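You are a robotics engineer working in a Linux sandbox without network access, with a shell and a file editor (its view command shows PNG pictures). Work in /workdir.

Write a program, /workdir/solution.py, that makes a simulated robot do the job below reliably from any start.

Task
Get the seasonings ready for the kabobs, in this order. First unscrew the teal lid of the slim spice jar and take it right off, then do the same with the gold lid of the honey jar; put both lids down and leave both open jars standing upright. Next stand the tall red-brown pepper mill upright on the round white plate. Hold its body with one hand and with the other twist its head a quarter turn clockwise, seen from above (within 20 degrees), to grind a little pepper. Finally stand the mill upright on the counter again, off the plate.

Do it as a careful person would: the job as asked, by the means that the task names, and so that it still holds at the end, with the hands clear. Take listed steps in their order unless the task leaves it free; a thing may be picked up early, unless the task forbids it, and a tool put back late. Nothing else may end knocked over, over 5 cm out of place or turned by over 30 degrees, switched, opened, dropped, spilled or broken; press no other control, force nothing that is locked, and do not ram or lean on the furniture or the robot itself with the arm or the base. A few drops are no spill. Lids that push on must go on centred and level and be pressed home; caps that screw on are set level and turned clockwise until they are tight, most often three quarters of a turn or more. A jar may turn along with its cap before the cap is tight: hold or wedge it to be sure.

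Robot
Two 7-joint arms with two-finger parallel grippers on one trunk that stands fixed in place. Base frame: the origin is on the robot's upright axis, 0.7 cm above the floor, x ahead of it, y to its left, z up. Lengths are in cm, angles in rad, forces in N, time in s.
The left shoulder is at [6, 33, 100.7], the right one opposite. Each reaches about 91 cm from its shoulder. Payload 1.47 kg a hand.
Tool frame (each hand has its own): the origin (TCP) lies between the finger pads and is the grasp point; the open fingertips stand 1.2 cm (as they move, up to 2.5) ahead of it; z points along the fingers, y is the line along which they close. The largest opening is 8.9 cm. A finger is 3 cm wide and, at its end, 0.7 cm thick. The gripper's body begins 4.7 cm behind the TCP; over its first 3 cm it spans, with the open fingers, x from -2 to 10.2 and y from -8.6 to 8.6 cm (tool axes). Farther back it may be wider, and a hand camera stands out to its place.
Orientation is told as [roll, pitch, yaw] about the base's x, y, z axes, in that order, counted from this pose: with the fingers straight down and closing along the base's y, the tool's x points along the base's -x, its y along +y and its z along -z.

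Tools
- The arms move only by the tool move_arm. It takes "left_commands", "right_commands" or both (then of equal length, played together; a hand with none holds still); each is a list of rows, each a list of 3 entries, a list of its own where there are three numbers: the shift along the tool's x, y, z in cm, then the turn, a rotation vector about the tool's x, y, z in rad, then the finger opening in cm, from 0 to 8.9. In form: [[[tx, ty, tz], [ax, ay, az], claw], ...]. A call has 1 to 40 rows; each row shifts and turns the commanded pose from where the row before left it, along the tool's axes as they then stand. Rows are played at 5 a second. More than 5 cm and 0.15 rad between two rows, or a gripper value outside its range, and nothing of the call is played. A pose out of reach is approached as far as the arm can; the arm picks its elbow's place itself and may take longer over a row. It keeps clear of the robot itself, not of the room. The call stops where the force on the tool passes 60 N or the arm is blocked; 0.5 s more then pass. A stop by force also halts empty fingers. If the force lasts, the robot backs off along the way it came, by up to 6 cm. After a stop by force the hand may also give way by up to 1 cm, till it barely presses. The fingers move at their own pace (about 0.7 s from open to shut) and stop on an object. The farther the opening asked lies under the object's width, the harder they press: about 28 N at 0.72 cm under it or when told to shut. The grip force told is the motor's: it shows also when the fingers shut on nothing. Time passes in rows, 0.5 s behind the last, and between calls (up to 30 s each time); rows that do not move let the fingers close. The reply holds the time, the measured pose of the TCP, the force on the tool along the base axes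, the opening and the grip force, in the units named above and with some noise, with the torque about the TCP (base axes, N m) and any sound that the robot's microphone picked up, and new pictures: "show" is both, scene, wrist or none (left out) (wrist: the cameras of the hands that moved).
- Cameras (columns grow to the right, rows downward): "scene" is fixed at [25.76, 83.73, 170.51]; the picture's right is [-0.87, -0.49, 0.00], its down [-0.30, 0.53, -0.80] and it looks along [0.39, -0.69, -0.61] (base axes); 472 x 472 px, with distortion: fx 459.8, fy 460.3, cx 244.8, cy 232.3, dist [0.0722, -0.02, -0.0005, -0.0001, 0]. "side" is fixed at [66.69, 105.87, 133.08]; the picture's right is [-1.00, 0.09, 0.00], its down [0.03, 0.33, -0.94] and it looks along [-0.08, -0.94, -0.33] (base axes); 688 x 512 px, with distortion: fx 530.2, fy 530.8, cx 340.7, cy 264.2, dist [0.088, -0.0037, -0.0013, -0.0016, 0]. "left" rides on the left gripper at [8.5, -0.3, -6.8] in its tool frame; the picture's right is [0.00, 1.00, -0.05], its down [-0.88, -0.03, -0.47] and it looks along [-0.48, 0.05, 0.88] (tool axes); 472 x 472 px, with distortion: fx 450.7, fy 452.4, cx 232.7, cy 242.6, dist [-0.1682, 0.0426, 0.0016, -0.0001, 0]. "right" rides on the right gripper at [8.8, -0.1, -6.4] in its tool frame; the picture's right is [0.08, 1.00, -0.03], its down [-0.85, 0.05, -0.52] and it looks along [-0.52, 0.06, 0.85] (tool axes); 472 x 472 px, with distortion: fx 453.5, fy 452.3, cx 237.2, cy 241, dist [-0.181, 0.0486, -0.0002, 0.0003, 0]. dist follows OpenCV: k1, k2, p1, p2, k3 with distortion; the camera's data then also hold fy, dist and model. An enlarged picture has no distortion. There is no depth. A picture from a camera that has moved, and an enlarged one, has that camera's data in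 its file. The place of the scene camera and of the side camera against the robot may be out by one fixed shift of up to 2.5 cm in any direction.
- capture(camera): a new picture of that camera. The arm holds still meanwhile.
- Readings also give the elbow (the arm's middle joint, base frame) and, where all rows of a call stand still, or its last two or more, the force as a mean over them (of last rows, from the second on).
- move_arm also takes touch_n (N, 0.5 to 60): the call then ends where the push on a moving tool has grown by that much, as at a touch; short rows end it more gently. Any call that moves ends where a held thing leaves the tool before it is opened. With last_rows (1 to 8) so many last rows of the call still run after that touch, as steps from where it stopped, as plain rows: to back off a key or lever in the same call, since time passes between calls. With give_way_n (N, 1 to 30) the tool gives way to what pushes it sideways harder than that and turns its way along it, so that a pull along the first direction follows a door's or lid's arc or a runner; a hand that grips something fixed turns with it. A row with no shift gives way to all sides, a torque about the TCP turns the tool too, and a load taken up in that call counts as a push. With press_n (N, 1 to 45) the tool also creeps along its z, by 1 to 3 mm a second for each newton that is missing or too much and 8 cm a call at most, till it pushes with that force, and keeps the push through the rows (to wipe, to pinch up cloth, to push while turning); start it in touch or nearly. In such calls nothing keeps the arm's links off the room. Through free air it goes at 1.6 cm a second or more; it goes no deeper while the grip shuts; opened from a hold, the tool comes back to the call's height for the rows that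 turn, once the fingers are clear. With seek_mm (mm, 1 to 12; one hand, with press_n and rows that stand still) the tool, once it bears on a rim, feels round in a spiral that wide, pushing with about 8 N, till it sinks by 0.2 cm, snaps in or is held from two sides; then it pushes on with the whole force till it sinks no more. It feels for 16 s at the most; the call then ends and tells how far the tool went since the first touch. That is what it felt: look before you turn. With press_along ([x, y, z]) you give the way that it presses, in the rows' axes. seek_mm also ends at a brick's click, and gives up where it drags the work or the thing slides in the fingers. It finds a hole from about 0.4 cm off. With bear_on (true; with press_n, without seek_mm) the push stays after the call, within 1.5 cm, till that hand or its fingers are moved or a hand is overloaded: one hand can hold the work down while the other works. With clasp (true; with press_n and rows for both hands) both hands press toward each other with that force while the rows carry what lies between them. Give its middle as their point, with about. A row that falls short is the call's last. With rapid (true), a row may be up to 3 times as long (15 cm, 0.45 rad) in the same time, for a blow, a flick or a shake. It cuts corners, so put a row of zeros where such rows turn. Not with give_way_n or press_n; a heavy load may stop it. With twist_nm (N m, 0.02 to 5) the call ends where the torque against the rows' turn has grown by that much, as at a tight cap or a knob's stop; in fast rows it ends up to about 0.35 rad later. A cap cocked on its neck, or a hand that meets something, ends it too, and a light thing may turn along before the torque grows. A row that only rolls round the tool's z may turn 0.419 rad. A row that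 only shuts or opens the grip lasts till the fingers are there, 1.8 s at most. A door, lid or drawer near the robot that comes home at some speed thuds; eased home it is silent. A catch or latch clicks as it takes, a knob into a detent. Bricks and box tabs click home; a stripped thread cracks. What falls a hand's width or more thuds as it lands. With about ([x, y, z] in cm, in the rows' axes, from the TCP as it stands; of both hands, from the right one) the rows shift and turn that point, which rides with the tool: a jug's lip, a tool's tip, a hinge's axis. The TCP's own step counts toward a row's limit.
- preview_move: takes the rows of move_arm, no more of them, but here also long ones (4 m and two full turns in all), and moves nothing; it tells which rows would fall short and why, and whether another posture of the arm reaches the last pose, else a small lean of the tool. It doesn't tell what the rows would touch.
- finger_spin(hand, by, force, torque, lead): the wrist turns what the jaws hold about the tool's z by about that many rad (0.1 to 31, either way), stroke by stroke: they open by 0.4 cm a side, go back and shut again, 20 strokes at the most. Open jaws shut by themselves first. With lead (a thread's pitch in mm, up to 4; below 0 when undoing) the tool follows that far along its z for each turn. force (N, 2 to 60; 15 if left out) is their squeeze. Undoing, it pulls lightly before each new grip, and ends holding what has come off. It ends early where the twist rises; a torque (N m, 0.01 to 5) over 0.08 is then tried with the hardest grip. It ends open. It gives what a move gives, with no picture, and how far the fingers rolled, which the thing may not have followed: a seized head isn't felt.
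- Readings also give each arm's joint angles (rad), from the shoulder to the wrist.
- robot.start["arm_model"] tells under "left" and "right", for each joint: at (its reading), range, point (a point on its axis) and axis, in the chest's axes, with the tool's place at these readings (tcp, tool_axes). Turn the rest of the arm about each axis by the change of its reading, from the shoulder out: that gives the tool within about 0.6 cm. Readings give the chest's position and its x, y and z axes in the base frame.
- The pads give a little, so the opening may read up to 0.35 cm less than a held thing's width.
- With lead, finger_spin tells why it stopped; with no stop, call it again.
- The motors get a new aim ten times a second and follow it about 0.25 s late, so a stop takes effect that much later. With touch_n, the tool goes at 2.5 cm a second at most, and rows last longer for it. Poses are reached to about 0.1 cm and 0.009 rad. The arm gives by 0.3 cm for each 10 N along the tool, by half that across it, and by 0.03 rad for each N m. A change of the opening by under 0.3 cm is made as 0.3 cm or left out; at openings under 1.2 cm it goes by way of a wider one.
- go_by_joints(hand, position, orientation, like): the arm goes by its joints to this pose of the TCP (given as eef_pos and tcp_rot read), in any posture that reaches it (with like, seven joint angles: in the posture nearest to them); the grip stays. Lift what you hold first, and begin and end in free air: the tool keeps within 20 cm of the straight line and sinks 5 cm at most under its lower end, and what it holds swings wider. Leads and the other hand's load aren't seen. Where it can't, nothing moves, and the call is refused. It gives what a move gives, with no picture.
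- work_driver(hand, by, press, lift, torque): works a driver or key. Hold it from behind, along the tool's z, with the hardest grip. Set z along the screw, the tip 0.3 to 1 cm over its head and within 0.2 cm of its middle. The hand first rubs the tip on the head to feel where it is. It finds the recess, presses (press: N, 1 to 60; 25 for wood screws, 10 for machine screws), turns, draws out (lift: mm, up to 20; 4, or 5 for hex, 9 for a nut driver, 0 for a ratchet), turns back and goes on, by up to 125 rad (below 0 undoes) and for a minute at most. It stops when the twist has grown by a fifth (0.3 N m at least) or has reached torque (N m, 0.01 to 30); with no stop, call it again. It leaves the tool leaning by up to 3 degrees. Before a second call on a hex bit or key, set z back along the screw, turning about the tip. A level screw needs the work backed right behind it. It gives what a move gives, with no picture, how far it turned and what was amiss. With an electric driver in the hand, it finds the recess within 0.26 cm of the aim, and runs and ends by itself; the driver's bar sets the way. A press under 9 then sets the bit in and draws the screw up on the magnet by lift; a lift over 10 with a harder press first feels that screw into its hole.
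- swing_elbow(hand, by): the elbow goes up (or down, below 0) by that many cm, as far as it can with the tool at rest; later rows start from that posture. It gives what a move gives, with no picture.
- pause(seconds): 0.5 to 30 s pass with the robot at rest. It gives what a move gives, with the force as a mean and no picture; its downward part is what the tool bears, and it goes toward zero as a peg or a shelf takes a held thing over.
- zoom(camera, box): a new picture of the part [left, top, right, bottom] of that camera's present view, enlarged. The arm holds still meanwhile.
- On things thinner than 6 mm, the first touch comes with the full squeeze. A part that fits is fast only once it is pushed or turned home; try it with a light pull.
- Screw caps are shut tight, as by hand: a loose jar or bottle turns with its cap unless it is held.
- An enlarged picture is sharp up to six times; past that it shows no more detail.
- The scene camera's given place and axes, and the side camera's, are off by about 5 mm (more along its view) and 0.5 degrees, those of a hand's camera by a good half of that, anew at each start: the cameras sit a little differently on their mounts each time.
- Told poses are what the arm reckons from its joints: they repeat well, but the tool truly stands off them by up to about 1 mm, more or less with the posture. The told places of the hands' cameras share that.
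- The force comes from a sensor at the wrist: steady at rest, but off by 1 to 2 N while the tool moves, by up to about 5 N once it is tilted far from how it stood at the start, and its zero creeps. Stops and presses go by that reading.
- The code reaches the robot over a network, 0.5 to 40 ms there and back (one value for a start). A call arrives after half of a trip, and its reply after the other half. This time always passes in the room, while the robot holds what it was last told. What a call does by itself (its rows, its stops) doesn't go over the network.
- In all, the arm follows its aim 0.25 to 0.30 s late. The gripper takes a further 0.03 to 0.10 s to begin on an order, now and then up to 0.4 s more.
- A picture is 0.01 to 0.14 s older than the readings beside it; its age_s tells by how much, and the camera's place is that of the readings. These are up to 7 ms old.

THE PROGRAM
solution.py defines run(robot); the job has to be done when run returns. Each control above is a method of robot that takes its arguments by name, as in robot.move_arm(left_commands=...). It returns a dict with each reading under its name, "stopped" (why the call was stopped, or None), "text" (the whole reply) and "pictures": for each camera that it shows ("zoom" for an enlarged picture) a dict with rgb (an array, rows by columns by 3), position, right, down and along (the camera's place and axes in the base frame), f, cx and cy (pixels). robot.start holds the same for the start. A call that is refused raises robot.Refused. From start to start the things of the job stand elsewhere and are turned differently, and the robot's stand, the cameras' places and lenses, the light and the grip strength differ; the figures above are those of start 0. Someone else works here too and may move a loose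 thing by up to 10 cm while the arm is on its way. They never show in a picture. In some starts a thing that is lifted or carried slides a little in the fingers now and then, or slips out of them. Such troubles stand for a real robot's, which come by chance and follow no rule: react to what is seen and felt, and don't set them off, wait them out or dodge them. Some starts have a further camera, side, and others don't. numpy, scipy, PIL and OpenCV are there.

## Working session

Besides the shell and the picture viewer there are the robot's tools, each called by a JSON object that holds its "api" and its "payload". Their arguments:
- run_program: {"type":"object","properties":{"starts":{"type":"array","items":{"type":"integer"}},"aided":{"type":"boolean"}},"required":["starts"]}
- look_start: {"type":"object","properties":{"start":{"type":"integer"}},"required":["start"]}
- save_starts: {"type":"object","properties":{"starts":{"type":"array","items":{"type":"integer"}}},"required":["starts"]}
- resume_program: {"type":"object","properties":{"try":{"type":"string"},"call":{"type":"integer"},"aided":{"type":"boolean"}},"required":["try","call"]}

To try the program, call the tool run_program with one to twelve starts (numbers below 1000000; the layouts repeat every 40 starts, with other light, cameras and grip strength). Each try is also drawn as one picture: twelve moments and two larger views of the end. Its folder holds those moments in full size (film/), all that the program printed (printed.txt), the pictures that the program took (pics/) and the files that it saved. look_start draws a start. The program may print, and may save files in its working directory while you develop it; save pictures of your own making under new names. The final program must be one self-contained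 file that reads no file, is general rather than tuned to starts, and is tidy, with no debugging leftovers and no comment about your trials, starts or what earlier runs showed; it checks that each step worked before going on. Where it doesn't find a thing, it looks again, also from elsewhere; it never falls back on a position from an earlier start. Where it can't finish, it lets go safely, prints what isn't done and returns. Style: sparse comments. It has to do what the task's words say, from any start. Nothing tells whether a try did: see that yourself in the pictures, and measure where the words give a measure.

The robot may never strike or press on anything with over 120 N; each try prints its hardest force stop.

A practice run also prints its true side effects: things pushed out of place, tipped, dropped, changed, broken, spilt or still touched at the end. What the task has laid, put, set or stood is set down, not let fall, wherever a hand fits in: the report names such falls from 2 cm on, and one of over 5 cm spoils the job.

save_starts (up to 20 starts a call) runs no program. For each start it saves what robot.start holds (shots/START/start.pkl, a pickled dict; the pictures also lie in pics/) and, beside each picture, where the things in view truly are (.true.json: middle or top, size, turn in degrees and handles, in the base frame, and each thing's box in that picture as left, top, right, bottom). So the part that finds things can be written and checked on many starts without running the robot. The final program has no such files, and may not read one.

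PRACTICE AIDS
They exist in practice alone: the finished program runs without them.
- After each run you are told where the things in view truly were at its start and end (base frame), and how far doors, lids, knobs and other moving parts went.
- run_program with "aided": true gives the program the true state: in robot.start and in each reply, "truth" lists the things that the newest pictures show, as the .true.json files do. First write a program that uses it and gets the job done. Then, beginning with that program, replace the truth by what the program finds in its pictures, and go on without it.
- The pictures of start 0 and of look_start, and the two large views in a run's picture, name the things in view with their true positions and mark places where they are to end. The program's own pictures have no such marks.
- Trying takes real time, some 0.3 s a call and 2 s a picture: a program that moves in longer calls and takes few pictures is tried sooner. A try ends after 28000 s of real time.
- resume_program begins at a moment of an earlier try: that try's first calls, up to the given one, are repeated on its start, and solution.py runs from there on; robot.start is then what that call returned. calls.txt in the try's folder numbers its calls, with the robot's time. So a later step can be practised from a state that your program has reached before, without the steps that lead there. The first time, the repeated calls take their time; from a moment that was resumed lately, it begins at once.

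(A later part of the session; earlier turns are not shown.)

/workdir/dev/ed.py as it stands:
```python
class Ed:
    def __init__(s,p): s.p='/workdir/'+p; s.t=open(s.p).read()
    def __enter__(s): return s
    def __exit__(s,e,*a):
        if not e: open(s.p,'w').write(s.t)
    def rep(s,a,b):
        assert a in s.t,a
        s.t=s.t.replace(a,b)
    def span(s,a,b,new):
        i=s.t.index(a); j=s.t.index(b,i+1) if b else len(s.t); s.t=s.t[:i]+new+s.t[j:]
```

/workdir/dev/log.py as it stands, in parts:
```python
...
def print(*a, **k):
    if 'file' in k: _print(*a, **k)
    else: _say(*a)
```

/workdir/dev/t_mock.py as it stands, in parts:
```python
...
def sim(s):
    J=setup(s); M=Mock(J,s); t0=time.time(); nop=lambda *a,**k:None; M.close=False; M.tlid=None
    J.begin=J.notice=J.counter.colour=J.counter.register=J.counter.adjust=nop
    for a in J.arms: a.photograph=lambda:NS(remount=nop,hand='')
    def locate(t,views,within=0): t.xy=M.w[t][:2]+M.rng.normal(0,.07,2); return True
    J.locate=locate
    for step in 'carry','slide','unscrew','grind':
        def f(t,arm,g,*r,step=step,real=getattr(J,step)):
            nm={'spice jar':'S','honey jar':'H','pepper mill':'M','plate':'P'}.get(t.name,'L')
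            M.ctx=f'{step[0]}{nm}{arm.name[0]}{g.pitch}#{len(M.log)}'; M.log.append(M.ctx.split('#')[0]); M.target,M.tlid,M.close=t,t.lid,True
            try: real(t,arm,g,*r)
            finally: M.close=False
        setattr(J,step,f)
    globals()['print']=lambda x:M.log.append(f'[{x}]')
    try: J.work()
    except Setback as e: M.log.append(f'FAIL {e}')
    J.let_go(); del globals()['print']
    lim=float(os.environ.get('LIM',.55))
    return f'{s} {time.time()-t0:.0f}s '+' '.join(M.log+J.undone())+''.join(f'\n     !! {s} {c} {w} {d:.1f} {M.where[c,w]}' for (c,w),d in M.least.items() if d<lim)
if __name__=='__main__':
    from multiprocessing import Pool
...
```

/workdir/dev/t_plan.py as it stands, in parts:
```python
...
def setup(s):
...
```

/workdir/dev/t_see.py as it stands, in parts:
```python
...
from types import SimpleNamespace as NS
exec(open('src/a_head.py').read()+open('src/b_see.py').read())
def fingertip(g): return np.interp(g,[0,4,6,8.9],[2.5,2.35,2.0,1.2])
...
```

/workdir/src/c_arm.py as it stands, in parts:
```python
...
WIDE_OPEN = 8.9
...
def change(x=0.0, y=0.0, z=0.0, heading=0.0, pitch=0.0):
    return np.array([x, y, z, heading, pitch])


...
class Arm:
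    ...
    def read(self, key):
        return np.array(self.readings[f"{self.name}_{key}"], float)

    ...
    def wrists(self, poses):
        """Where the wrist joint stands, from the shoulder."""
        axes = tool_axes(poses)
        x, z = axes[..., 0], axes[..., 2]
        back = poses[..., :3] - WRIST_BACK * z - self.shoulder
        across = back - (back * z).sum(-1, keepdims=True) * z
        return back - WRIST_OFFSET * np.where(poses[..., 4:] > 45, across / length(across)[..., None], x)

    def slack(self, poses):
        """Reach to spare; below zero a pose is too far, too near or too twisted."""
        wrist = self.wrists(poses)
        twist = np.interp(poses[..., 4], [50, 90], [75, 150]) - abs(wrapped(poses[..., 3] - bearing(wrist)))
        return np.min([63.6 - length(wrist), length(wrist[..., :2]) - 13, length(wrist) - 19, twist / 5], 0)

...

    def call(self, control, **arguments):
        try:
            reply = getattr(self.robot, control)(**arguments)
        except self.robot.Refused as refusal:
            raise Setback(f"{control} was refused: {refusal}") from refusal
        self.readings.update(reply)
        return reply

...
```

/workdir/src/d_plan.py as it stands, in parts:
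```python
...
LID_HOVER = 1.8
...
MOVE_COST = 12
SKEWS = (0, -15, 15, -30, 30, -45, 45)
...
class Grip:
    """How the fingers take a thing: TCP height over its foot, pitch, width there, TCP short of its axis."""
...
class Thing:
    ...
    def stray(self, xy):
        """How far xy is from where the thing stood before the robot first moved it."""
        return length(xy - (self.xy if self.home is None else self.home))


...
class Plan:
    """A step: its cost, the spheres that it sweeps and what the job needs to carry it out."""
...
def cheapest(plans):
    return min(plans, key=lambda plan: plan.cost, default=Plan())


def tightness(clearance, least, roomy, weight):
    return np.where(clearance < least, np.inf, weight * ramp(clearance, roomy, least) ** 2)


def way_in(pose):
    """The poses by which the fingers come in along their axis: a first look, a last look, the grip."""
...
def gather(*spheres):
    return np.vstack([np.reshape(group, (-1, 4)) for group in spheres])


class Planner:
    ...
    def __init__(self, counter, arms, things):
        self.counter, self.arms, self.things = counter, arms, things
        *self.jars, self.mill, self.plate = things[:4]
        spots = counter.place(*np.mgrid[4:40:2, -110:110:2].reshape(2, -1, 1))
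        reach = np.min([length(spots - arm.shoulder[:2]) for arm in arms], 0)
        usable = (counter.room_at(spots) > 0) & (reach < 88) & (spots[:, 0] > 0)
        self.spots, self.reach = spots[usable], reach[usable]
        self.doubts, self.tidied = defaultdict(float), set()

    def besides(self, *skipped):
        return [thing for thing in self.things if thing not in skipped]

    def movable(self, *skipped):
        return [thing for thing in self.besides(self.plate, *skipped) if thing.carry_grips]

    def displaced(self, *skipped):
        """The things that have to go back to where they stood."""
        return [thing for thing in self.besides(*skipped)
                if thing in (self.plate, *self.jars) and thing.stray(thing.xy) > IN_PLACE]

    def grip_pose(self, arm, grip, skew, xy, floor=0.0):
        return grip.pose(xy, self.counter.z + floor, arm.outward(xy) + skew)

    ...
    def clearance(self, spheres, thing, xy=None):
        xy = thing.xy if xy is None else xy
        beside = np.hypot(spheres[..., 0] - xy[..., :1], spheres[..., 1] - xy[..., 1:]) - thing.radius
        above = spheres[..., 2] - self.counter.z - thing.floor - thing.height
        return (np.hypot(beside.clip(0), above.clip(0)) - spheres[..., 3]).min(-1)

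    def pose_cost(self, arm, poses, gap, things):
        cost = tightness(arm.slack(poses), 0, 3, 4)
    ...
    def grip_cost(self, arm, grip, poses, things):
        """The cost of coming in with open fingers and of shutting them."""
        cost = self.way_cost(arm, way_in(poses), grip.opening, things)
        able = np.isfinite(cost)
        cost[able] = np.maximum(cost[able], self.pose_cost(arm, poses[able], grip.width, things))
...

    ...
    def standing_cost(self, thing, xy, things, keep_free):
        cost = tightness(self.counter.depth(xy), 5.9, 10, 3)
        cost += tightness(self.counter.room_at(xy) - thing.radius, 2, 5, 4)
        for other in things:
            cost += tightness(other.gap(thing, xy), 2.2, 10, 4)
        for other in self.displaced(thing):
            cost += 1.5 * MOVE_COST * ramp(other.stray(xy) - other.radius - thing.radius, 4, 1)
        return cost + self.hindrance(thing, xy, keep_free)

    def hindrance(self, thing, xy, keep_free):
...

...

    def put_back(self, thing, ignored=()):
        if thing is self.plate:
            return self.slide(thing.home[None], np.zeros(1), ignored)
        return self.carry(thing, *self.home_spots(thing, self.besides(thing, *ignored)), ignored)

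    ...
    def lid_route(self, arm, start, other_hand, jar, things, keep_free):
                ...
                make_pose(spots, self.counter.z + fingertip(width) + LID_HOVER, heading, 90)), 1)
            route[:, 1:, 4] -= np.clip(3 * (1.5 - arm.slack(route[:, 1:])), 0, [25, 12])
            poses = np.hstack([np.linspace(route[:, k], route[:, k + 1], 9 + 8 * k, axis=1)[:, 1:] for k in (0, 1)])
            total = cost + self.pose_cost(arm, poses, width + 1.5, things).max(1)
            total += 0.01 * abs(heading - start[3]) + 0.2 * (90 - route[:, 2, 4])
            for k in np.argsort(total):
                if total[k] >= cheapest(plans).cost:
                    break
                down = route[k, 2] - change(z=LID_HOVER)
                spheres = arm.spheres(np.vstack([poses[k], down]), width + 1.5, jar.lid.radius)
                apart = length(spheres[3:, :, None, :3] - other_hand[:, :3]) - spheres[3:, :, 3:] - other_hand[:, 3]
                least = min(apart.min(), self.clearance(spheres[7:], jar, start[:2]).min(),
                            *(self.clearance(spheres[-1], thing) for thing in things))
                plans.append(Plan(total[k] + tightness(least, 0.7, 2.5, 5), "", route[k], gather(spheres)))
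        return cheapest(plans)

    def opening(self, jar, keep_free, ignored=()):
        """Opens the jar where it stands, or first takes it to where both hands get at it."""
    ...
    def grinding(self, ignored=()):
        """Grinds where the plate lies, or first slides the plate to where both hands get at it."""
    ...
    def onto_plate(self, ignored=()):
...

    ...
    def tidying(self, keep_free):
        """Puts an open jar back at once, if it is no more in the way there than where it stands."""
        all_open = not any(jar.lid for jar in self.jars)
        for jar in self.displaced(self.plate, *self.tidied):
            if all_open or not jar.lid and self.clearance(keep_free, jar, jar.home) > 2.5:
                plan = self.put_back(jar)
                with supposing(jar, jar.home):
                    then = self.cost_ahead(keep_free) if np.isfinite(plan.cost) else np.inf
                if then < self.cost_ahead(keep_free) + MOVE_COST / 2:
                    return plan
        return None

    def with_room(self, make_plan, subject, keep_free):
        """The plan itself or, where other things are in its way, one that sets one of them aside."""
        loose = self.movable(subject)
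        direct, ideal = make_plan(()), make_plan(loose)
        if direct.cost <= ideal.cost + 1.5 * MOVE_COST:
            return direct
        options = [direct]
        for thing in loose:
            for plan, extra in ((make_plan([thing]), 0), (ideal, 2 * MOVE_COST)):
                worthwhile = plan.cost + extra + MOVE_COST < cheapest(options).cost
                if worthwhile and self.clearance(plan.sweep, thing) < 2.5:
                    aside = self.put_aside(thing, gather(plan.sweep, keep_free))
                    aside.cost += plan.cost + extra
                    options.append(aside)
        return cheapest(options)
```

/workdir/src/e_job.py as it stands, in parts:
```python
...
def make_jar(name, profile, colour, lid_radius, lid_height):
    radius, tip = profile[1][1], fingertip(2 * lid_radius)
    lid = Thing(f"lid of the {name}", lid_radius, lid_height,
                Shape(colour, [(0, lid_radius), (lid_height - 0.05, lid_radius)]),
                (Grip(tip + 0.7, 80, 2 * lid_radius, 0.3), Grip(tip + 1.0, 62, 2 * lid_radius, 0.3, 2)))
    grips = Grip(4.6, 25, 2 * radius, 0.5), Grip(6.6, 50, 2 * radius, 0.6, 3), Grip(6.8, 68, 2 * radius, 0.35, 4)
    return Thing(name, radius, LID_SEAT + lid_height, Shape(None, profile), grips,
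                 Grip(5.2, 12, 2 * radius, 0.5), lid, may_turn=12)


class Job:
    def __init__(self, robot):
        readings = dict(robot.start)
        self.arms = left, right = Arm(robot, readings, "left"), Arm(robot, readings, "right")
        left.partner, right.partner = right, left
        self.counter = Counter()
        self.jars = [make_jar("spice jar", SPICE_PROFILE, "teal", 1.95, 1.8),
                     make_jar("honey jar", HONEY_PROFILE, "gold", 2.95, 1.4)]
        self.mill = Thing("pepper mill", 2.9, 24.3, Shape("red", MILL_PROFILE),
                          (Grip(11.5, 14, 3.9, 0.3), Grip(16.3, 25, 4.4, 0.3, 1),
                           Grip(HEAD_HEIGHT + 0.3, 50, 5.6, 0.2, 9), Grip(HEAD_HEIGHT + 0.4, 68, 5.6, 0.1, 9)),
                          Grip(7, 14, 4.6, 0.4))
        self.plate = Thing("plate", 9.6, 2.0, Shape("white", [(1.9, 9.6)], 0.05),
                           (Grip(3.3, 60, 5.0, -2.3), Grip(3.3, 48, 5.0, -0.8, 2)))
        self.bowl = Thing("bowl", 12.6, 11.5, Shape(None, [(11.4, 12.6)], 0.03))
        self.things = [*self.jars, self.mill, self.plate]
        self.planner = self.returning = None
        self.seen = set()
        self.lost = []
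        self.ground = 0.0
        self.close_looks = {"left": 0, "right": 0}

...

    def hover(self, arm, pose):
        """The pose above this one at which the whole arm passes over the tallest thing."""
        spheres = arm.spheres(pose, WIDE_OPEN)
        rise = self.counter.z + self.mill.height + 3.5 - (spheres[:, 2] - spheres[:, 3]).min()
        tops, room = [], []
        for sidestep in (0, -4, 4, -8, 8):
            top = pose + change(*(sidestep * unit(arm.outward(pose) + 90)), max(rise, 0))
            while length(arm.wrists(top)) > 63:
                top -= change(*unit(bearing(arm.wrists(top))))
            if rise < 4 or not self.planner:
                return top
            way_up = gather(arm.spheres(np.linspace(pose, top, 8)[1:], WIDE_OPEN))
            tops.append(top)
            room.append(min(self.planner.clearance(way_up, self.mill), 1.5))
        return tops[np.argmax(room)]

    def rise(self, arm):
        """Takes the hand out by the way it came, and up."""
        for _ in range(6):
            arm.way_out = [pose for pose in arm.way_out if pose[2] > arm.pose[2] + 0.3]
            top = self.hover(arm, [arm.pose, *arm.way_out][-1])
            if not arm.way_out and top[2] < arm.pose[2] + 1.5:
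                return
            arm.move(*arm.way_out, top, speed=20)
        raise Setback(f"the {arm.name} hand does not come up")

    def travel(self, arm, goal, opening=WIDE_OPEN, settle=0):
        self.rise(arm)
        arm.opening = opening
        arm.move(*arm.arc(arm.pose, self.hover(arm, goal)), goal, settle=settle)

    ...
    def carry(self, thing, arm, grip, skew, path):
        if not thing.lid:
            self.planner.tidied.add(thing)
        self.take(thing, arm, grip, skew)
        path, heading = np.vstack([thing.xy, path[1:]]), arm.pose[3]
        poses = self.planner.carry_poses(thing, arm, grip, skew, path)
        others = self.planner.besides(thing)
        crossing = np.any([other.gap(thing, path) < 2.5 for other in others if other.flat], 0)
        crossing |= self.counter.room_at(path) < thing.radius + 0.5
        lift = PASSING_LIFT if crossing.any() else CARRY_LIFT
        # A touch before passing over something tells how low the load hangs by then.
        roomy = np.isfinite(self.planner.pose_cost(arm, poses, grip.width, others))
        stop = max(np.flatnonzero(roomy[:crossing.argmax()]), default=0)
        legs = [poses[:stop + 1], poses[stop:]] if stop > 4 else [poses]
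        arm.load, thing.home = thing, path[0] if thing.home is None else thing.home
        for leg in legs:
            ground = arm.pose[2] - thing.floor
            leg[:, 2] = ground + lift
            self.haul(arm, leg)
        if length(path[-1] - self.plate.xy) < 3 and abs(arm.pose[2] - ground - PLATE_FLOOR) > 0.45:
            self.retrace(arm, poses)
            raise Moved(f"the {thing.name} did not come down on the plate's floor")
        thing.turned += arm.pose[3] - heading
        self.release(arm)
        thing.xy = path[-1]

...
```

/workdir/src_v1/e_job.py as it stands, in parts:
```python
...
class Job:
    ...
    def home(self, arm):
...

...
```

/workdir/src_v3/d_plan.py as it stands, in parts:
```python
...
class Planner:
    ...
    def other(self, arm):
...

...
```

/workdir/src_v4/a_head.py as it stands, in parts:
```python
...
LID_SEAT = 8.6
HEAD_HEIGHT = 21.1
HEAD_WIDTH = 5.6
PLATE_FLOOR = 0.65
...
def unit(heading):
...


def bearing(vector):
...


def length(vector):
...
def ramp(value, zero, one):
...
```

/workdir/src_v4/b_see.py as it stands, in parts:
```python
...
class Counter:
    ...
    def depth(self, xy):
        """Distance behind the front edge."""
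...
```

```bash
cd /workdir && export OMP_NUM_THREADS=1 OPENBLAS_NUM_THREADS=1; PYTHONPATH=dev python - <<'E'
from ed import Ed
with Ed('src/e_job.py') as e:
    e.span('''    def hover(self, arm, pose):''','''    def rise(self''','')
    e.rep("self.hover(arm, [arm.pose, *arm.way_out][-1])","arm.hover([arm.pose, *arm.way_out][-1], self.counter.z)")
    e.rep("self.hover(arm, goal)","arm.hover(goal, self.counter.z)")
    e.rep('Thing("pepper mill", 2.9, 24.3,','Thing("pepper mill", 2.9, MILL_HEIGHT,')
with Ed('src/a_head.py') as e:
    e.rep("HEAD_HEIGHT = 21.1\n","MILL_HEIGHT = 24.3\nHEAD_HEIGHT = 21.1\n")
with Ed('src/c_arm.py') as e:
    e.rep('''    def call(self''','''    def hover(self, pose, counter_z):
        """The pose above this one at which the whole arm passes over the tallest thing."""
        spheres = self.spheres(pose, WIDE_OPEN)
        rise = counter_z + MILL_HEIGHT + 3.5 - (spheres[:, 2] - spheres[:, 3]).min()
        pose = pose + change(z=max(rise, 0))
        while length(self.wrists(pose)) > 63:
            pose = pose - change(*unit(bearing(self.wrists(pose))))
        return pose

    def call(self''')
with Ed('src/d_plan.py') as e:
    e.span('''                down = route[k, 2]''','''        return cheapest(plans)

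    def opening''','''                down = route[k, 2] - change(z=LID_HOVER)
                up = np.linspace(route[k, 1], arm.hover(route[k, 1], self.counter.z), 6)
                spheres = arm.spheres(np.vstack([poses[k], down, up]), width + 1.5, jar.lid.radius)
                apart = length(spheres[3:, :, None, :3] - other_hand[:, :3]) - spheres[3:, :, 3:] - other_hand[:, 3]
                least = min(apart.min(), self.clearance(spheres[7:], jar, start[:2]).min(),
                            *(self.clearance(spheres[7:], thing).min() for thing in things))
                plans.append(Plan(total[k] + tightness(least, 0.7, 2.5, 5), "", route[k], gather(spheres)))
''')
E
sed -n '/def lid_route/,/def opening/p' src/d_plan.py
cat > /tmp/dbg.py <<'E'
import sys
code=open('dev/t_mock.py').read().split("if __name__")[0].replace("    lim=float","    globals()['JJ']=J\n    lim=float").replace("M.log.append(M.ctx.split('#')[0]);","M.log.append(M.ctx.split('#')[0]+(str(np.reshape(r[1],(-1,2))[-1].round()) if step in 'carryslide' else ''));")
exec(code)
s=int(sys.argv[1]); J0=setup(s); print([(t.name,t.xy.round(1).tolist(),round(J0.counter.depth(t.xy))) for t in J0.things])
print(sim(s)[:700]); J=JJ; P=J.planner
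for t in J.things: print('  ',t.name,t.xy.round(1),None if t.home is None else t.home.round(1),round(t.turned,1))
print('grind',P.grinding().cost,P.grinding().step,P.grinding(P.movable()).cost,'onto',P.onto_plate().cost,P.onto_plate(P.movable()).cost,P.onto_plate(J.things).cost)
E
(python /tmp/dbg.py 438; python /tmp/dbg.py 437) > /tmp/o1 & (python /tmp/dbg.py 502; python /tmp/dbg.py 537) > /tmp/o2; wait; cat /tmp/o1 /tmp/o2
```

```text
    def lid_route(self, arm, start, other_hand, jar, things, keep_free):
        """The poses that take a lid from over its jar to just over a free place."""
        width, distance = 2 * jar.lid.radius, length(self.spots - start[:2])
        cost = self.standing_cost(jar.lid, self.spots, things, keep_free)
        cost += 0.2 * distance + tightness(distance - jar.radius - jar.lid.radius, 2.5, 6, 3)
        paths = np.linspace(start[None, :2], self.spots, 30, axis=1)
        for thing in things:
            if not thing.flat:
                gaps = thing.gap(jar.lid, paths)
                cost += tightness(gaps.min(1), min(2.2, gaps[0, 0] - 0.1), 4, 4)
        order = np.argsort(cost)[:150]
        spots, cost, distance = self.spots[order], cost[order], distance[order]
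        aside = (spots - start[:2]) * (1 - 0.8 * (1 - 10 / distance.clip(1)).clip(0))[:, None]
        plans = []
        for heading in start[3] + np.arange(-120, 31, 30):
            turned = np.clip(heading, start[3] - STROKE, start[3])
            route = np.stack(np.broadcast_arrays(
                make_pose(start[:2], start[2], turned, 90), make_pose(start[:2] + aside, start[2] - 1, turned, 90),
                make_pose(spots, self.counter.z + fingertip(width) + LID_HOVER, heading, 90)), 1)
            route[:, 1:, 4] -= np.clip(3 * (1.5 - arm.slack(route[:, 1:])), 0, [25, 12])
            poses = np.hstack([np.linspace(route[:, k], route[:, k + 1], 9 + 8 * k, axis=1)[:, 1:] for k in (0, 1)])
            total = cost + self.pose_cost(arm, poses, width + 1.5, things).max(1)
            total += 0.01 * abs(heading - start[3]) + 0.2 * (90 - route[:, 2, 4])
            for k in np.argsort(total):
                if total[k] >= cheapest(plans).cost:
                    break
                down = route[k, 2] - change(z=LID_HOVER)
                up = np.linspace(route[k, 1], arm.hover(route[k, 1], self.counter.z), 6)
                spheres = arm.spheres(np.vstack([poses[k], down, up]), width + 1.5, jar.lid.radius)
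                apart = length(spheres[3:, :, None, :3] - other_hand[:, :3]) - spheres[3:, :, 3:] - other_hand[:, 3]
                least = min(apart.min(), self.clearance(spheres[7:], jar, start[:2]).min(),
                            *(self.clearance(spheres[7:], thing).min() for thing in things))
                plans.append(Plan(total[k] + tightness(least, 0.7, 2.5, 5), "", route[k], gather(spheres)))
        return cheapest(plans)

    def opening(self, jar, keep_free, ignored=()):
[('spice jar', [57.6, -43.4], 21), ('honey jar', [47.4, -43.0], 13), ('pepper mill', [17.3, -64.6], 5), ('plate', [65.1, -13.9], 8), ('bowl', [58.8, -69.1], 39)]
438 9s cSr68[ 60. -36.] uSl12 cSr68[ 58. -43.] uHl12 FAIL no way was found to go on the pepper is not ground
   spice jar [ 57.5 -43.4] [ 57.6 -43.4] -0.0
   honey jar [ 47.4 -43. ] None 0.0
   pepper mill [ 17.5 -64.7] None 0.0
   plate [ 65.1 -13.9] None 0.0
   bowl [ 58.8 -69.1] None 0.0
   lid of the spice jar [ 67.6 -29.8] None 0.0
   lid of the honey jar [ 39.8 -53. ] None 0.0
grind 1.12 grind 1.12 onto inf inf inf
[('spice jar', [59.7, 26.6], 11), ('honey jar', [57.5, 14.1], 7), ('pepper mill', [62.6, -4.3], 11), ('plate', [55.3, 61.4], 9), ('bowl', [90.8, -2.5], 39)]
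437 49s cMr14[ 66. -32.] cSl50[62. -9.] uSl12 cHr25[59.  7.] uHr12 cHr25[58. 14.] sPl60[59. 33.] cMr25[59. 33.] gMr14 cMl14[71. 24.] sPl60[55. 61.] cHl25[66. 38.] cSr25[60. 27.] cSr25[61.  3.] cHl25[58. 14.] cHl25[62. 38.] cSr25[60. 27.] cSr25[61.  3.] cHl25[58. 14.] cHl25[62. 38.] cSr25[60. 27.] cSr25[61.  3.] cHl25[58. 14.] cHl25[62. 38.] cSr25[60. 27.] cSr25[61.  3.] cHl25[58. 14.] cHl25[62. 38.] cSr25[60. 27.] cSr25[61.  3.] cHl25[58. 14.] cHl25[62. 38.] cSr25[60. 27.] cSr25[61.  3.] cHl25[58. 14.] cHl25[62. 38.] cSr25[60. 27.] cSr25[61.  3.] cHl25[58. 14.] cHl25[62. 38.] cSr25[60. 27.] cSr25[61.  3.] cHl25[58. 14.] cHl25[62. 38.] cSr25[60. 27.] FAIL no way was found to go on the honey j
   spice jar [59.6 26.5] [59.6 26.5] 11.8
   honey jar [62.3 37.3] [57.6 14.1] 12.0
   pepper mill [71.3 24.4] [62.6 -4.2] 16.9
   plate [55.2 61.3] [55.3 61.3] 0.0
   bowl [90.8 -2.5] None 0.0
   lid of the spice jar [ 63.  -18.6] None 0.0
   lid of the honey jar [68.3 15.9] None 0.0
grind inf grind 25.687762971324663 onto 21.33120115887872 17.854756918238014 17.854756918238014
[('spice jar', [49.3, -43.7], 15), ('honey jar', [44.8, -36.4], 7), ('pepper mill', [37.5, -53.1], 13), ('plate', [73.2, -9.4], 8), ('bowl', [57.7, -69.4], 39)]
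502 10s cSr68[ 62. -32.] uSl12 cSr68[ 49. -44.] uHl12 sPr60[ 69. -16.] FAIL no way was found to go on the pepper is not ground the plate is not back in its place
   spice jar [ 49.5 -43.5] [ 49.3 -43.6] -2.7
   honey jar [ 44.8 -36.3] None 0.0
   pepper mill [ 37.5 -53.1] None 0.0
   plate [ 68.8 -16.4] [73.2 -9.3] 0.0
   bowl [ 57.7 -69.4] None 0.0
   lid of the spice jar [ 57.9 -41.9] None 0.0
   lid of the honey jar [ 56.1 -29.3] None 0.0
grind 1.636241100051811 grind 1.636241100051811 onto inf inf inf
[('spice jar', [66.7, 4.2], 13), ('honey jar', [71.9, -3.3], 18), ('pepper mill', [60.0, -25.7], 5), ('plate', [64.2, 40.1], 12), ('bowl', [93.4, -6.5], 39)]
537 36s cSl25[62.  5.] uSr12 cSl25[67.  4.] cHl68[ 63. -11.] uHl12 sPl60[63. 27.] cMl25[63. 27.] gMr14 cMl14[61. 57.] sPl60[64. 40.] cSl25[63. 19.] cSl25[67.  4.] cSl25[61. 19.] cSl25[67.  4.] cSl25[63. 19.] cSl25[67.  4.] cSl25[63. 19.] cSl25[67.  4.] cSl25[63. 19.] cSl25[67.  4.] cSl25[61. 21.] cSl25[67.  4.] cSl25[63. 19.] cSl25[67.  4.] cSl25[63. 19.] cSl25[67.  4.] cSl25[63. 19.] cSl25[67.  4.] cSl25[61. 21.] cSl25[67.  4.] cSl25[63. 19.] cSl25[67.  4.] cSl25[63. 19.] cSl25[67.  4.] cSl25[63. 19.] cSl25[67.  4.] cSl25[63. 19.] cSl25[67.  4.] cSl25[61. 21.] cSl25[67.  4.] cSl25[63. 19.] cSl25[67.  4.] cSl25[61. 21.] cSl25[67.  4.] cSl25[63. 19.] FAIL no way was found to go on the spice j
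   spice jar [63.  19.3] [66.7  4.1] 10.6
   honey jar [ 62.6 -10.7] [72.  -3.4] -8.9
   pepper mill [61.  57.3] [ 59.9 -25.6] 71.5
   plate [64.1 40.2] [64.1 40.1] 0.0
   bowl [93.4 -6.5] None 0.0
   lid of the spice jar [69.4 13.7] None 0.0
   lid of the honey jar [72.4 -8.2] None 0.0
grind 32.85120328155291 slide 21.856031945095207 onto 14.362683651440133 14.362683651440133 14.362683651440133
```

```bash
cd /workdir && export OMP_NUM_THREADS=1 OPENBLAS_NUM_THREADS=1; cat > /tmp/reach.py <<'E'
exec(open('dev/t_plan.py').read().split('def sim(')[0])
J=setup(38); P=J.planner; a=J.arms[1]
print('shoulder depth',J.counter.depth(a.shoulder), [round(setup(s).counter.depth(a.shoulder)) for s in (9,22)])
for g in [*J.mill.carry_grips,Grip(21.6,78,5.6,.05),Grip(21.7,86,5.6,0),*J.jars[0].carry_grips,Grip(6.8,80,4.3,.2),*J.jars[0].lid.carry_grips]:
    d=np.arange(24,95,.5); xy=a.shoulder[:2]+d[:,None]*unit(-40)
    out=[]
    for sk in (0,30,45):
        ok=a.slack(way_in(P.grip_pose(a,g,sk,xy))).min(-1)>0
        out.append((sk,*(d[ok][[0,-1]].tolist() if ok.any() else [])))
    print(round(g.height,1),g.pitch,out)
E
python /tmp/reach.py
```

```text
shoulder depth -24.579014349714857 [-26, -24]
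11.5 14 [(0, 55.0, 89.5), (30, 56.0, 84.5), (45, 79.0, 79.0)]
16.3 25 [(0, 52.5, 88.0), (30, 54.0, 83.5), (45, 76.5, 78.0)]
21.4 50 [(0, 45.0, 79.5), (30, 41.0, 77.0), (45, 55.0, 71.0)]
21.5 68 [(0, 35.5, 64.5), (30, 31.0, 62.0), (45, 25.5, 58.5)]
21.6 78 [(0, 29.0, 54.5), (30, 27.0, 53.0), (45, 25.0, 51.0)]
21.7 86 [(0, 24.0, 46.5), (30, 24.0, 46.0), (45, 24.0, 45.5)]
4.6 25 [(0, 55.5, 89.5), (30, 54.5, 84.5), (45, 77.0, 79.0)]
6.6 50 [(0, 45.0, 84.5), (30, 40.5, 82.0), (45, 54.0, 79.5)]
6.8 68 [(0, 35.5, 77.0), (30, 31.5, 74.5), (45, 26.5, 71.0)]
6.8 80 [(0, 28.0, 67.0), (30, 26.5, 65.5), (45, 25.0, 64.0)]
3.1 80 [(0, 28.0, 69.0), (30, 26.5, 68.0), (45, 25.0, 66.5)]
3.4 62 [(0, 39.0, 80.5), (30, 33.5, 79.0), (45, 30.0, 76.5)]
```

```bash
cd /workdir && export OMP_NUM_THREADS=1 OPENBLAS_NUM_THREADS=1; PYTHONPATH=dev python - <<'E'
from ed import Ed
with Ed('src/d_plan.py') as e:
    e.rep("self.doubts, self.tidied = defaultdict(float), set()","self.doubts, self.shifted = defaultdict(float), []")
    e.rep("*self.tidied","*self.shifted")
    e.rep('''                    aside.cost += plan.cost + extra
                    options.append(aside)
        return cheapest(options)
''','''                    aside.cost += plan.cost + extra + MOVE_COST * max(self.shifted.count(thing) - 1, 0)
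                    options.append(aside)
        if np.isinf(cheapest(options).cost) and subject in self.movable():
            return self.relay(subject, keep_free)
        return cheapest(options)
''')
    e.rep('''    def put_back(self''','''    def relay(self, thing, keep_free):
        """A last resort: takes a thing toward the middle, where it can be gripped in other ways."""
        cost = self.standing_cost(thing, self.spots, self.besides(thing), keep_free) + 5 * MOVE_COST
        return self.carry(thing, self.spots, cost + tightness(abs(thing.xy[1]) - abs(self.spots[:, 1]), 8, 50, 30))

    def put_back(self''')
    e.rep("- spheres[..., 3]).min(-1)\n\n    def pose_cost","- spheres[..., 3]).min(-1, initial=np.inf)\n\n    def pose_cost")
    e.rep('''            cost += 1.5 * MOVE_COST * ramp(other.stray(xy) - other.radius - thing.radius, 4, 1)
        return cost + self.hindrance(thing, xy, keep_free)
''','''            cost += self.trespass(thing, xy, other)
        return cost + self.hindrance(thing, xy, keep_free)

    def trespass(self, thing, xy, owner):
        """The cost of standing where another thing has to go back to."""
        return 2.5 * MOVE_COST * ramp(owner.stray(xy) - owner.radius - thing.radius, 4, 1)
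''')
    e.rep('''        paths = np.linspace(start[None, :2]''','''        if jar not in self.displaced():
            cost += self.trespass(jar.lid, self.spots, jar)
        paths = np.linspace(start[None, :2]''')
with Ed('src/e_job.py') as e:
    e.rep("self.planner.tidied.add(thing)","self.planner.shifted.append(thing)")
    e.rep('''Grip(HEAD_HEIGHT + 0.3, 50, 5.6, 0.2, 9), Grip(HEAD_HEIGHT + 0.4, 68, 5.6, 0.1, 9)),''','''Grip(HEAD_HEIGHT + 0.3, 50, HEAD_WIDTH, 0.2, 9),
                           Grip(HEAD_HEIGHT + 0.4, 68, HEAD_WIDTH, 0.1, 9),
                           Grip(HEAD_HEIGHT + 0.4, 74, HEAD_WIDTH, 0.1, 13)),''')
    e.rep('''    grips = Grip(4.6, 25, 2 * radius, 0.5), Grip(6.6, 50, 2 * radius, 0.6, 3), Grip(6.8, 68, 2 * radius, 0.35, 4)
''','''    grips = (Grip(4.6, 25, 2 * radius, 0.5), Grip(6.6, 50, 2 * radius, 0.6, 3),
             Grip(6.8, 68, 2 * radius, 0.35, 4), Grip(6.8, 74, 2 * radius, 0.3, 9))
''')
E
(python /tmp/dbg.py 438; python /tmp/dbg.py 437) > /tmp/o1 & (python /tmp/dbg.py 502; python /tmp/dbg.py 537) > /tmp/o2; wait; cat /tmp/o1 /tmp/o2 | grep -v '^   [a-z]'; LIM=0.5 python dev/t_mock.py "[137,25,408,526,532]"
```

```text
[('spice jar', [57.6, -43.4], 21), ('honey jar', [47.4, -43.0], 13), ('pepper mill', [17.3, -64.6], 5), ('plate', [65.1, -13.9], 8), ('bowl', [58.8, -69.1], 39)]
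438 10s cSr68[ 60. -36.] uSl12 cSr68[ 58. -43.] uHl12 FAIL no way was found to go on the pepper is not ground
grind 1.12 grind 1.12 onto inf inf inf
[('spice jar', [59.7, 26.6], 11), ('honey jar', [57.5, 14.1], 7), ('pepper mill', [62.6, -4.3], 11), ('plate', [55.3, 61.4], 9), ('bowl', [90.8, -2.5], 39)]
437 29s cMr14[ 66. -32.] cSl50[62. -9.] uSl12 cHr25[59.  7.] uHr12 cHr25[58. 14.] sPl60[59. 33.] cMr25[59. 33.] gMr14 cMl14[71. 24.] sPl60[55. 61.] cHl25[66. 38.] cSr25[60. 27.] cSr25[61.  3.] cHl25[58. 14.] cSr50[60. 27.]
grind inf grind 25.709218978643918 onto 18.372541143921126 17.902267546905257 17.902267546905257
[('spice jar', [49.3, -43.7], 15), ('honey jar', [44.8, -36.4], 7), ('pepper mill', [37.5, -53.1], 13), ('plate', [73.2, -9.4], 8), ('bowl', [57.7, -69.4], 39)]
502 10s cSr68[ 62. -32.] uSl12 cSr68[ 49. -44.] uHl12 sPr60[ 69. -16.] FAIL no way was found to go on the pepper is not ground the plate is not back in its place
grind 1.636241100051811 grind 1.636241100051811 onto inf inf inf
[('spice jar', [66.7, 4.2], 13), ('honey jar', [71.9, -3.3], 18), ('pepper mill', [60.0, -25.7], 5), ('plate', [64.2, 40.1], 12), ('bowl', [93.4, -6.5], 39)]
537 15s cSl25[62.  5.] uSr12 cSl25[67.  4.] cHl68[60. -5.] uHl12 cHr25[72. -4.] sPl60[63. 27.] cMr14[63. 27.] gMr14 cMl14[61. 57.] sPl60[64. 40.]
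grind 21.86961882389895 slide 21.86961882389895 onto 14.369094877612005 14.369094877612005 14.369094877612005
137 15s cSl25 uSr12 cHr25 uHl12 cHr25 cSl25 sPl60 cMl25 gMr14 cMl14 sPl60
25 28s cSl25 uSl12 cSl25 cMr14 cHl25 uHl12 sPl60 cHr25 cMr14 gMr14 cMl14 sPl60 cSl25 cHl25
408 19s cSl25 uSr12 cMr14 cHr25 uHl12 cSr25 cHl25 sPl60 cMr14 gMr14 cMl14 sPl60
526 18s cSr25 uSr12 cHr25 uHr12 sPl60 cMl25 gMr14 cMr25 cHr25 sPl60 cSr25
532 19s cSl25 uSl12 cHl25 uHl12 cHl25 sPl60 cMl14 gMr14 cMl14 sPl60 cSl25
```

```bash
cd /workdir && export OMP_NUM_THREADS=1 OPENBLAS_NUM_THREADS=1; PYTHONPATH=dev python - <<'E'
from ed import Ed
with Ed('src/d_plan.py') as e:
    e.span('''        """A last resort: takes''','''    def put_back(self''','''        """A last resort: takes a thing to where it can be gripped in other ways, toward the middle if possible."""
        cost = self.standing_cost(thing, self.spots, self.besides(thing), keep_free) + 5 * MOVE_COST
        cost += 0.4 * abs(self.spots[:, 1]) + tightness(self.reach, 46, 56, 10)
        cost[length(self.spots - thing.xy) < 6] = np.inf
        return self.carry(thing, self.spots, cost)

''')
E
(python /tmp/dbg.py 438) > /tmp/o1 & (python /tmp/dbg.py 502) > /tmp/o2; wait; cat /tmp/o1 /tmp/o2 | grep -v '^   [a-z]'
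LIM=0.3 timeout 520 python dev/t_mock.py "[40*k+j for k in range(14,36) for j in (9,22,38)]" > /tmp/m3.txt;  grep -E '!!|\[[A-Z]|FAIL|not |Error' /tmp/m3.txt | grep -v 'reach 0' | cut -c1-260; grep -c '^[0-9]' /tmp/m3.txt; grep -o 'c[A-Z][rl]74' /tmp/m3.txt | sort | uniq -c
```

```text
[('spice jar', [57.6, -43.4], 21), ('honey jar', [47.4, -43.0], 13), ('pepper mill', [17.3, -64.6], 5), ('plate', [65.1, -13.9], 8), ('bowl', [58.8, -69.1], 39)]
438 10s cSr68[ 60. -36.] uSl12 cSr68[ 58. -43.] uHl12 FAIL no way was found to go on the pepper is not ground
grind 1.12 grind 1.12 onto inf inf inf
[('spice jar', [49.3, -43.7], 15), ('honey jar', [44.8, -36.4], 7), ('pepper mill', [37.5, -53.1], 13), ('plate', [73.2, -9.4], 8), ('bowl', [57.7, -69.4], 39)]
502 12s cSr68[ 62. -32.] uSl12 cSr68[ 49. -44.] uHl12 sPr60[ 69. -16.] FAIL no way was found to go on the pepper is not ground the plate is not back in its place
grind 1.636241100051811 grind 1.636241100051811 onto inf inf inf
598 9s cSr68 uSl12 cSr68 uHl12 FAIL no way was found to go on the pepper is not ground
609 10s cSr68 uSl12 cSr68 uHl12 FAIL no way was found to go on the pepper is not ground
689 14s cSr68 uSl12 cSr68 cHr68 uHl12 FAIL no way was found to go on the pepper is not ground the honey jar is not back in its place
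982 15s cSr68 uSl12 cSr68 cMr68 uHl12 FAIL no way was found to go on the pepper is not ground
     !! 1062 cHl25#7 arms -0.2 travel rise move [ 25.5 -39.8 122.  -84.2  25. ]left
1329 11s cSr68 uSl12 cSr68 uHl12 FAIL no way was found to go on the pepper is not ground
66
```

```bash
cd /workdir && export OMP_NUM_THREADS=1 OPENBLAS_NUM_THREADS=1; cat >> /tmp/dbg.py <<'E'
M=J.mill; a=J.arms[1]
print('mill dist',length(M.xy-a.shoulder[:2]).round(1),'plate dist',length(J.plate.xy-a.shoulder[:2]).round(1),'relay',P.relay(M,np.zeros((0,4))).cost)
for g in M.carry_grips[2:]:
    print(g.pitch,[(sk,round(a.slack(way_in(P.grip_pose(a,g,sk,M.xy))).min(),1),P.grip_cost(a,g,P.grip_pose(a,g,sk,M.xy[None]),[])[0].round(1)) for sk in SKEWS[:5]].__repr__().replace('np.float64',''))
E
(python /tmp/dbg.py 438; python /tmp/dbg.py 598; python /tmp/dbg.py 982) > /tmp/o1 & (python /tmp/dbg.py 502; python /tmp/dbg.py 609) > /tmp/o2; wait; cat /tmp/o1 /tmp/o2 | grep -v '^   [a-z]'; grep -n "def with_room" -A22 src/d_plan.py
```

```text
[('spice jar', [57.6, -43.4], 21), ('honey jar', [47.4, -43.0], 13), ('pepper mill', [17.3, -64.6], 5), ('plate', [65.1, -13.9], 8), ('bowl', [58.8, -69.1], 39)]
438 10s cSr68[ 60. -36.] uSl12 cSr68[ 58. -43.] uHl12 FAIL no way was found to go on the pepper is not ground
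grind 1.12 grind 1.12 onto inf inf inf
mill dist 33.7 plate dist 62.1 relay 113.46898483508214
50 [(0, (-10.9), (inf)), (-15, (-6.1), (inf)), (15, (-6.1), (inf)), (-30, (-4.4), (inf)), (30, (-4.4), (inf))]
68 [(0, (-1.3), (inf)), (-15, (-0.3), (inf)), (15, (-0.3), (inf)), (-30, (2.5), (0.1)), (30, (2.5), (0.1))]
74 [(0, (2.3), (0.2)), (-15, (3.0), (0.0)), (15, (3.0), (0.0)), (-30, (4.7), (0.0)), (30, (4.7), (0.0))]
[('spice jar', [63.3, -34.1], 19), ('honey jar', [49.0, -35.9], 10), ('pepper mill', [22.1, -68.3], 11), ('plate', [70.2, -18.2], 14), ('bowl', [58.8, -69.1], 39)]
598 10s cSr68[ 38. -49.] uSl12 cSr68[ 63. -34.] uHl12 FAIL no way was found to go on the pepper is not ground
     !! 598  reach 0.5 overlook travel move [ 37.2 -43.  128.2 -17.6  51.6]right
     !! 598 cSr68#0 reach 0.5 overlook travel move [ 37.1 -43.  128.2 -17.6  51.6]right
     !! 598 uHl12#3 reach 0.5 overlook travel move [ 37.1 -43.  128.2 -17.6  51.6]right
grind 2.449985418842598 grind 2.449985418842598 onto inf inf inf
mill dist 38.7 plate dist 65.9 relay 114.44660593883324
50 [(0, (-5.8), (inf)), (-15, (-2.9), (inf)), (15, (-2.9), (inf)), (-30, (-1.0), (inf)), (30, (-1.0), (inf))]
68 [(0, (3.7), (0.0)), (-15, (4.6), (0.0)), (15, (4.6), (0.0)), (-30, (7.0), (0.0)), (30, (7.0), (0.0))]
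74 [(0, (7.4), (0.0)), (-15, (7.9), (0.0)), (15, (7.9), (0.0)), (-30, (9.5), (0.0)), (30, (9.5), (0.0))]
[('spice jar', [47.1, -41.2], 12), ('honey jar', [37.4, -41.2], 5), ('pepper mill', [39.5, -53.2], 15), ('plate', [69.6, -12.9], 8), ('bowl', [57.7, -69.4], 39)]
982 15s cSr68[ 52. -36.] uSl12 cSr68[ 47. -41.] cMr68[ 30. -65.] uHl12 FAIL no way was found to go on the pepper is not ground
grind 3.86088976059125 grind 3.86088976059125 onto inf inf inf
mill dist 39.9 plate dist 66.7 relay 105.55465054133933
50 [(0, (-4.7), (inf)), (-15, (-2.0), (inf)), (15, (-2.0), (inf)), (-30, (-0.4), (inf)), (30, (-0.4), (inf))]
68 [(0, (4.9), (0.0)), (-15, (5.7), (0.0)), (15, (5.7), (0.0)), (-30, (8.1), (0.0)), (30, (8.1), (0.0))]
74 [(0, (8.5), (0.0)), (-15, (9.1), (0.0)), (15, (9.1), (0.0)), (-30, (8.8), (0.0)), (30, (8.8), (0.0))]
[('spice jar', [49.3, -43.7], 15), ('honey jar', [44.8, -36.4], 7), ('pepper mill', [37.5, -53.1], 13), ('plate', [73.2, -9.4], 8), ('bowl', [57.7, -69.4], 39)]
502 11s cSr68[ 62. -32.] uSl12 cSr68[ 49. -44.] uHl12 sPr60[ 69. -16.] FAIL no way was found to go on the pepper is not ground the plate is not back in its place
grind 1.636241100051811 grind 1.636241100051811 onto inf inf inf
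mill dist 37.4 plate dist 64.9 relay 115.46625619952647
50 [(0, (-7.2), (inf)), (-15, (-4.0), (inf)), (15, (-4.0), (inf)), (-30, (-1.8), (inf)), (30, (-1.8), (inf))]
68 [(0, (2.4), (0.2)), (-15, (3.3), (0.0)), (15, (3.3), (0.0)), (-30, (5.8), (0.0)), (30, (5.8), (0.0))]
74 [(0, (6.0), (0.0)), (-15, (6.6), (0.0)), (15, (6.6), (0.0)), (-30, (8.2), (0.0)), (30, (8.2), (0.0))]
[('spice jar', [62.7, -41.1], 23), ('honey jar', [50.2, -41.9], 14), ('pepper mill', [35.2, -58.6], 12), ('plate', [71.6, -16.1], 14), ('bowl', [60.2, -69.9], 39)]
609 10s cSr68[ 57. -28.] uSl12 cSr68[ 63. -41.] uHl12 FAIL no way was found to go on the pepper is not ground
grind 3.5734303841384802 grind 3.5734303841384802 onto inf inf inf
mill dist 38.8 plate dist 67.7 relay 107.80823398315468
50 [(0, (-5.8), (inf)), (-15, (-2.9), (inf)), (15, (-2.9), (inf)), (-30, (-0.9), (inf)), (30, (-0.9), (inf))]
68 [(0, (3.8), (0.0)), (-15, (4.6), (0.0)), (15, (4.6), (0.0)), (-30, (7.0), (0.0)), (30, (7.0), (0.0))]
74 [(0, (7.4), (0.0)), (-15, (8.0), (0.0)), (15, (8.0), (0.0)), (-30, (9.5), (0.0)), (30, (9.5), (0.0))]
446:    def with_room(self, make_plan, subject, keep_free):
447-        """The plan itself or, where other things are in its way, one that sets one of them aside."""
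448-        loose = self.movable(subject)
449-        direct, ideal = make_plan(()), make_plan(loose)
450-        if direct.cost <= ideal.cost + 1.5 * MOVE_COST:
451-            return direct
452-        options = [direct]
453-        for thing in loose:
454-            for plan, extra in ((make_plan([thing]), 0), (ideal, 2 * MOVE_COST)):
455-                worthwhile = plan.cost + extra + MOVE_COST < cheapest(options).cost
456-                if worthwhile and self.clearance(plan.sweep, thing) < 2.5:
457-                    aside = self.put_aside(thing, gather(plan.sweep, keep_free))
458-                    aside.cost += plan.cost + extra + MOVE_COST * max(self.shifted.count(thing) - 1, 0)
459-                    options.append(aside)
460-        if np.isinf(cheapest(options).cost) and subject in self.movable():
461-            return self.relay(subject, keep_free)
462-        return cheapest(options)
463-
464-
```

```bash
cd /workdir && export OMP_NUM_THREADS=1 OPENBLAS_NUM_THREADS=1; sed -i 's/if direct.cost <= ideal.cost + 1.5 \* MOVE_COST:/if direct.cost < ideal.cost + 1.5 * MOVE_COST:/' src/d_plan.py; grep -n "if direct.cost" src/d_plan.py; LIM=0.3 python dev/t_mock.py "[438,502,598,609,689,982,1329,1062]" | grep -v 'reach 0'
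LIM=0.3 nohup python dev/t_mock.py "list(range(0,40))+list(range(1500,1740))+[40*k+j for k in range(50,62) for j in (9,22,38)]" > /tmp/m4.txt 2>&1 &
```

```text
450:        if direct.cost < ideal.cost + 1.5 * MOVE_COST:
438 12s cSr68 uSl12 cSr68 uHl12 cMr68 cMl14 gMl14 cMl14
502 13s cSr68 uSl12 cSr68 uHl12 sPr60 cMr68 cMr25 gMl14 cMr25 sPr60
598 12s cSr68 uSl12 cSr68 uHl12 cMr68 cMr25 gMl14 cMl14
609 12s cSr68 uSl12 cSr68 uHl12 cMr68 cMl14 gMl14 cMl14
689 19s cSr68 uSl12 cSr68 cHr68 uHl12 cMr68 cHr68 cMr50 gMl14 cMl14
982 16s cSr68 uSl12 cSr68 cMr68 uHl12 cMr68 cMl14 gMl14 cMl14
1329 11s cSr68 uSl12 cSr68 uHl12 cMr68 cMr25 gMl14 cMl14
1062 20s cSr68 cSr68 uSl12 cSr68 uHl12 sPr60 cSr68 cHl25 cMl14 gMl14 cMr14 sPr60 cSr50 cHr68
     !! 1062 cHl25#7 arms -0.2 travel rise move [ 25.5 -39.8 122.  -84.2  25. ]left
```

```bash
sleep 575; grep -c '^[0-9]' /tmp/m4.txt
```

```text
70
```

```bash
sleep 575; grep -c '^[0-9]' /tmp/m4.txt
```

```text
136
```

```bash
sleep 575; grep -c '^[0-9]' /tmp/m4.txt
```

```text
205
```

```bash
for i in $(seq 56); do [ $(grep -c '^[0-9]' /tmp/m4.txt) -ge 316 ] && break; sleep 10; done; grep -E '!!|\[[A-Z]|FAIL|not |Error' /tmp/m4.txt | grep -v 'reach 0' | cut -c1-260; grep -c '^[0-9]' /tmp/m4.txt; grep -o 'c[A-Z][rl]74' /tmp/m4.txt | sort | uniq -c
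```

```text
1685 15s uSr12 cMr14 cHr25 uHr12 cHr25 sPl60 cMr25 gMr14 cMl25 the plate is not back in its place
281
```

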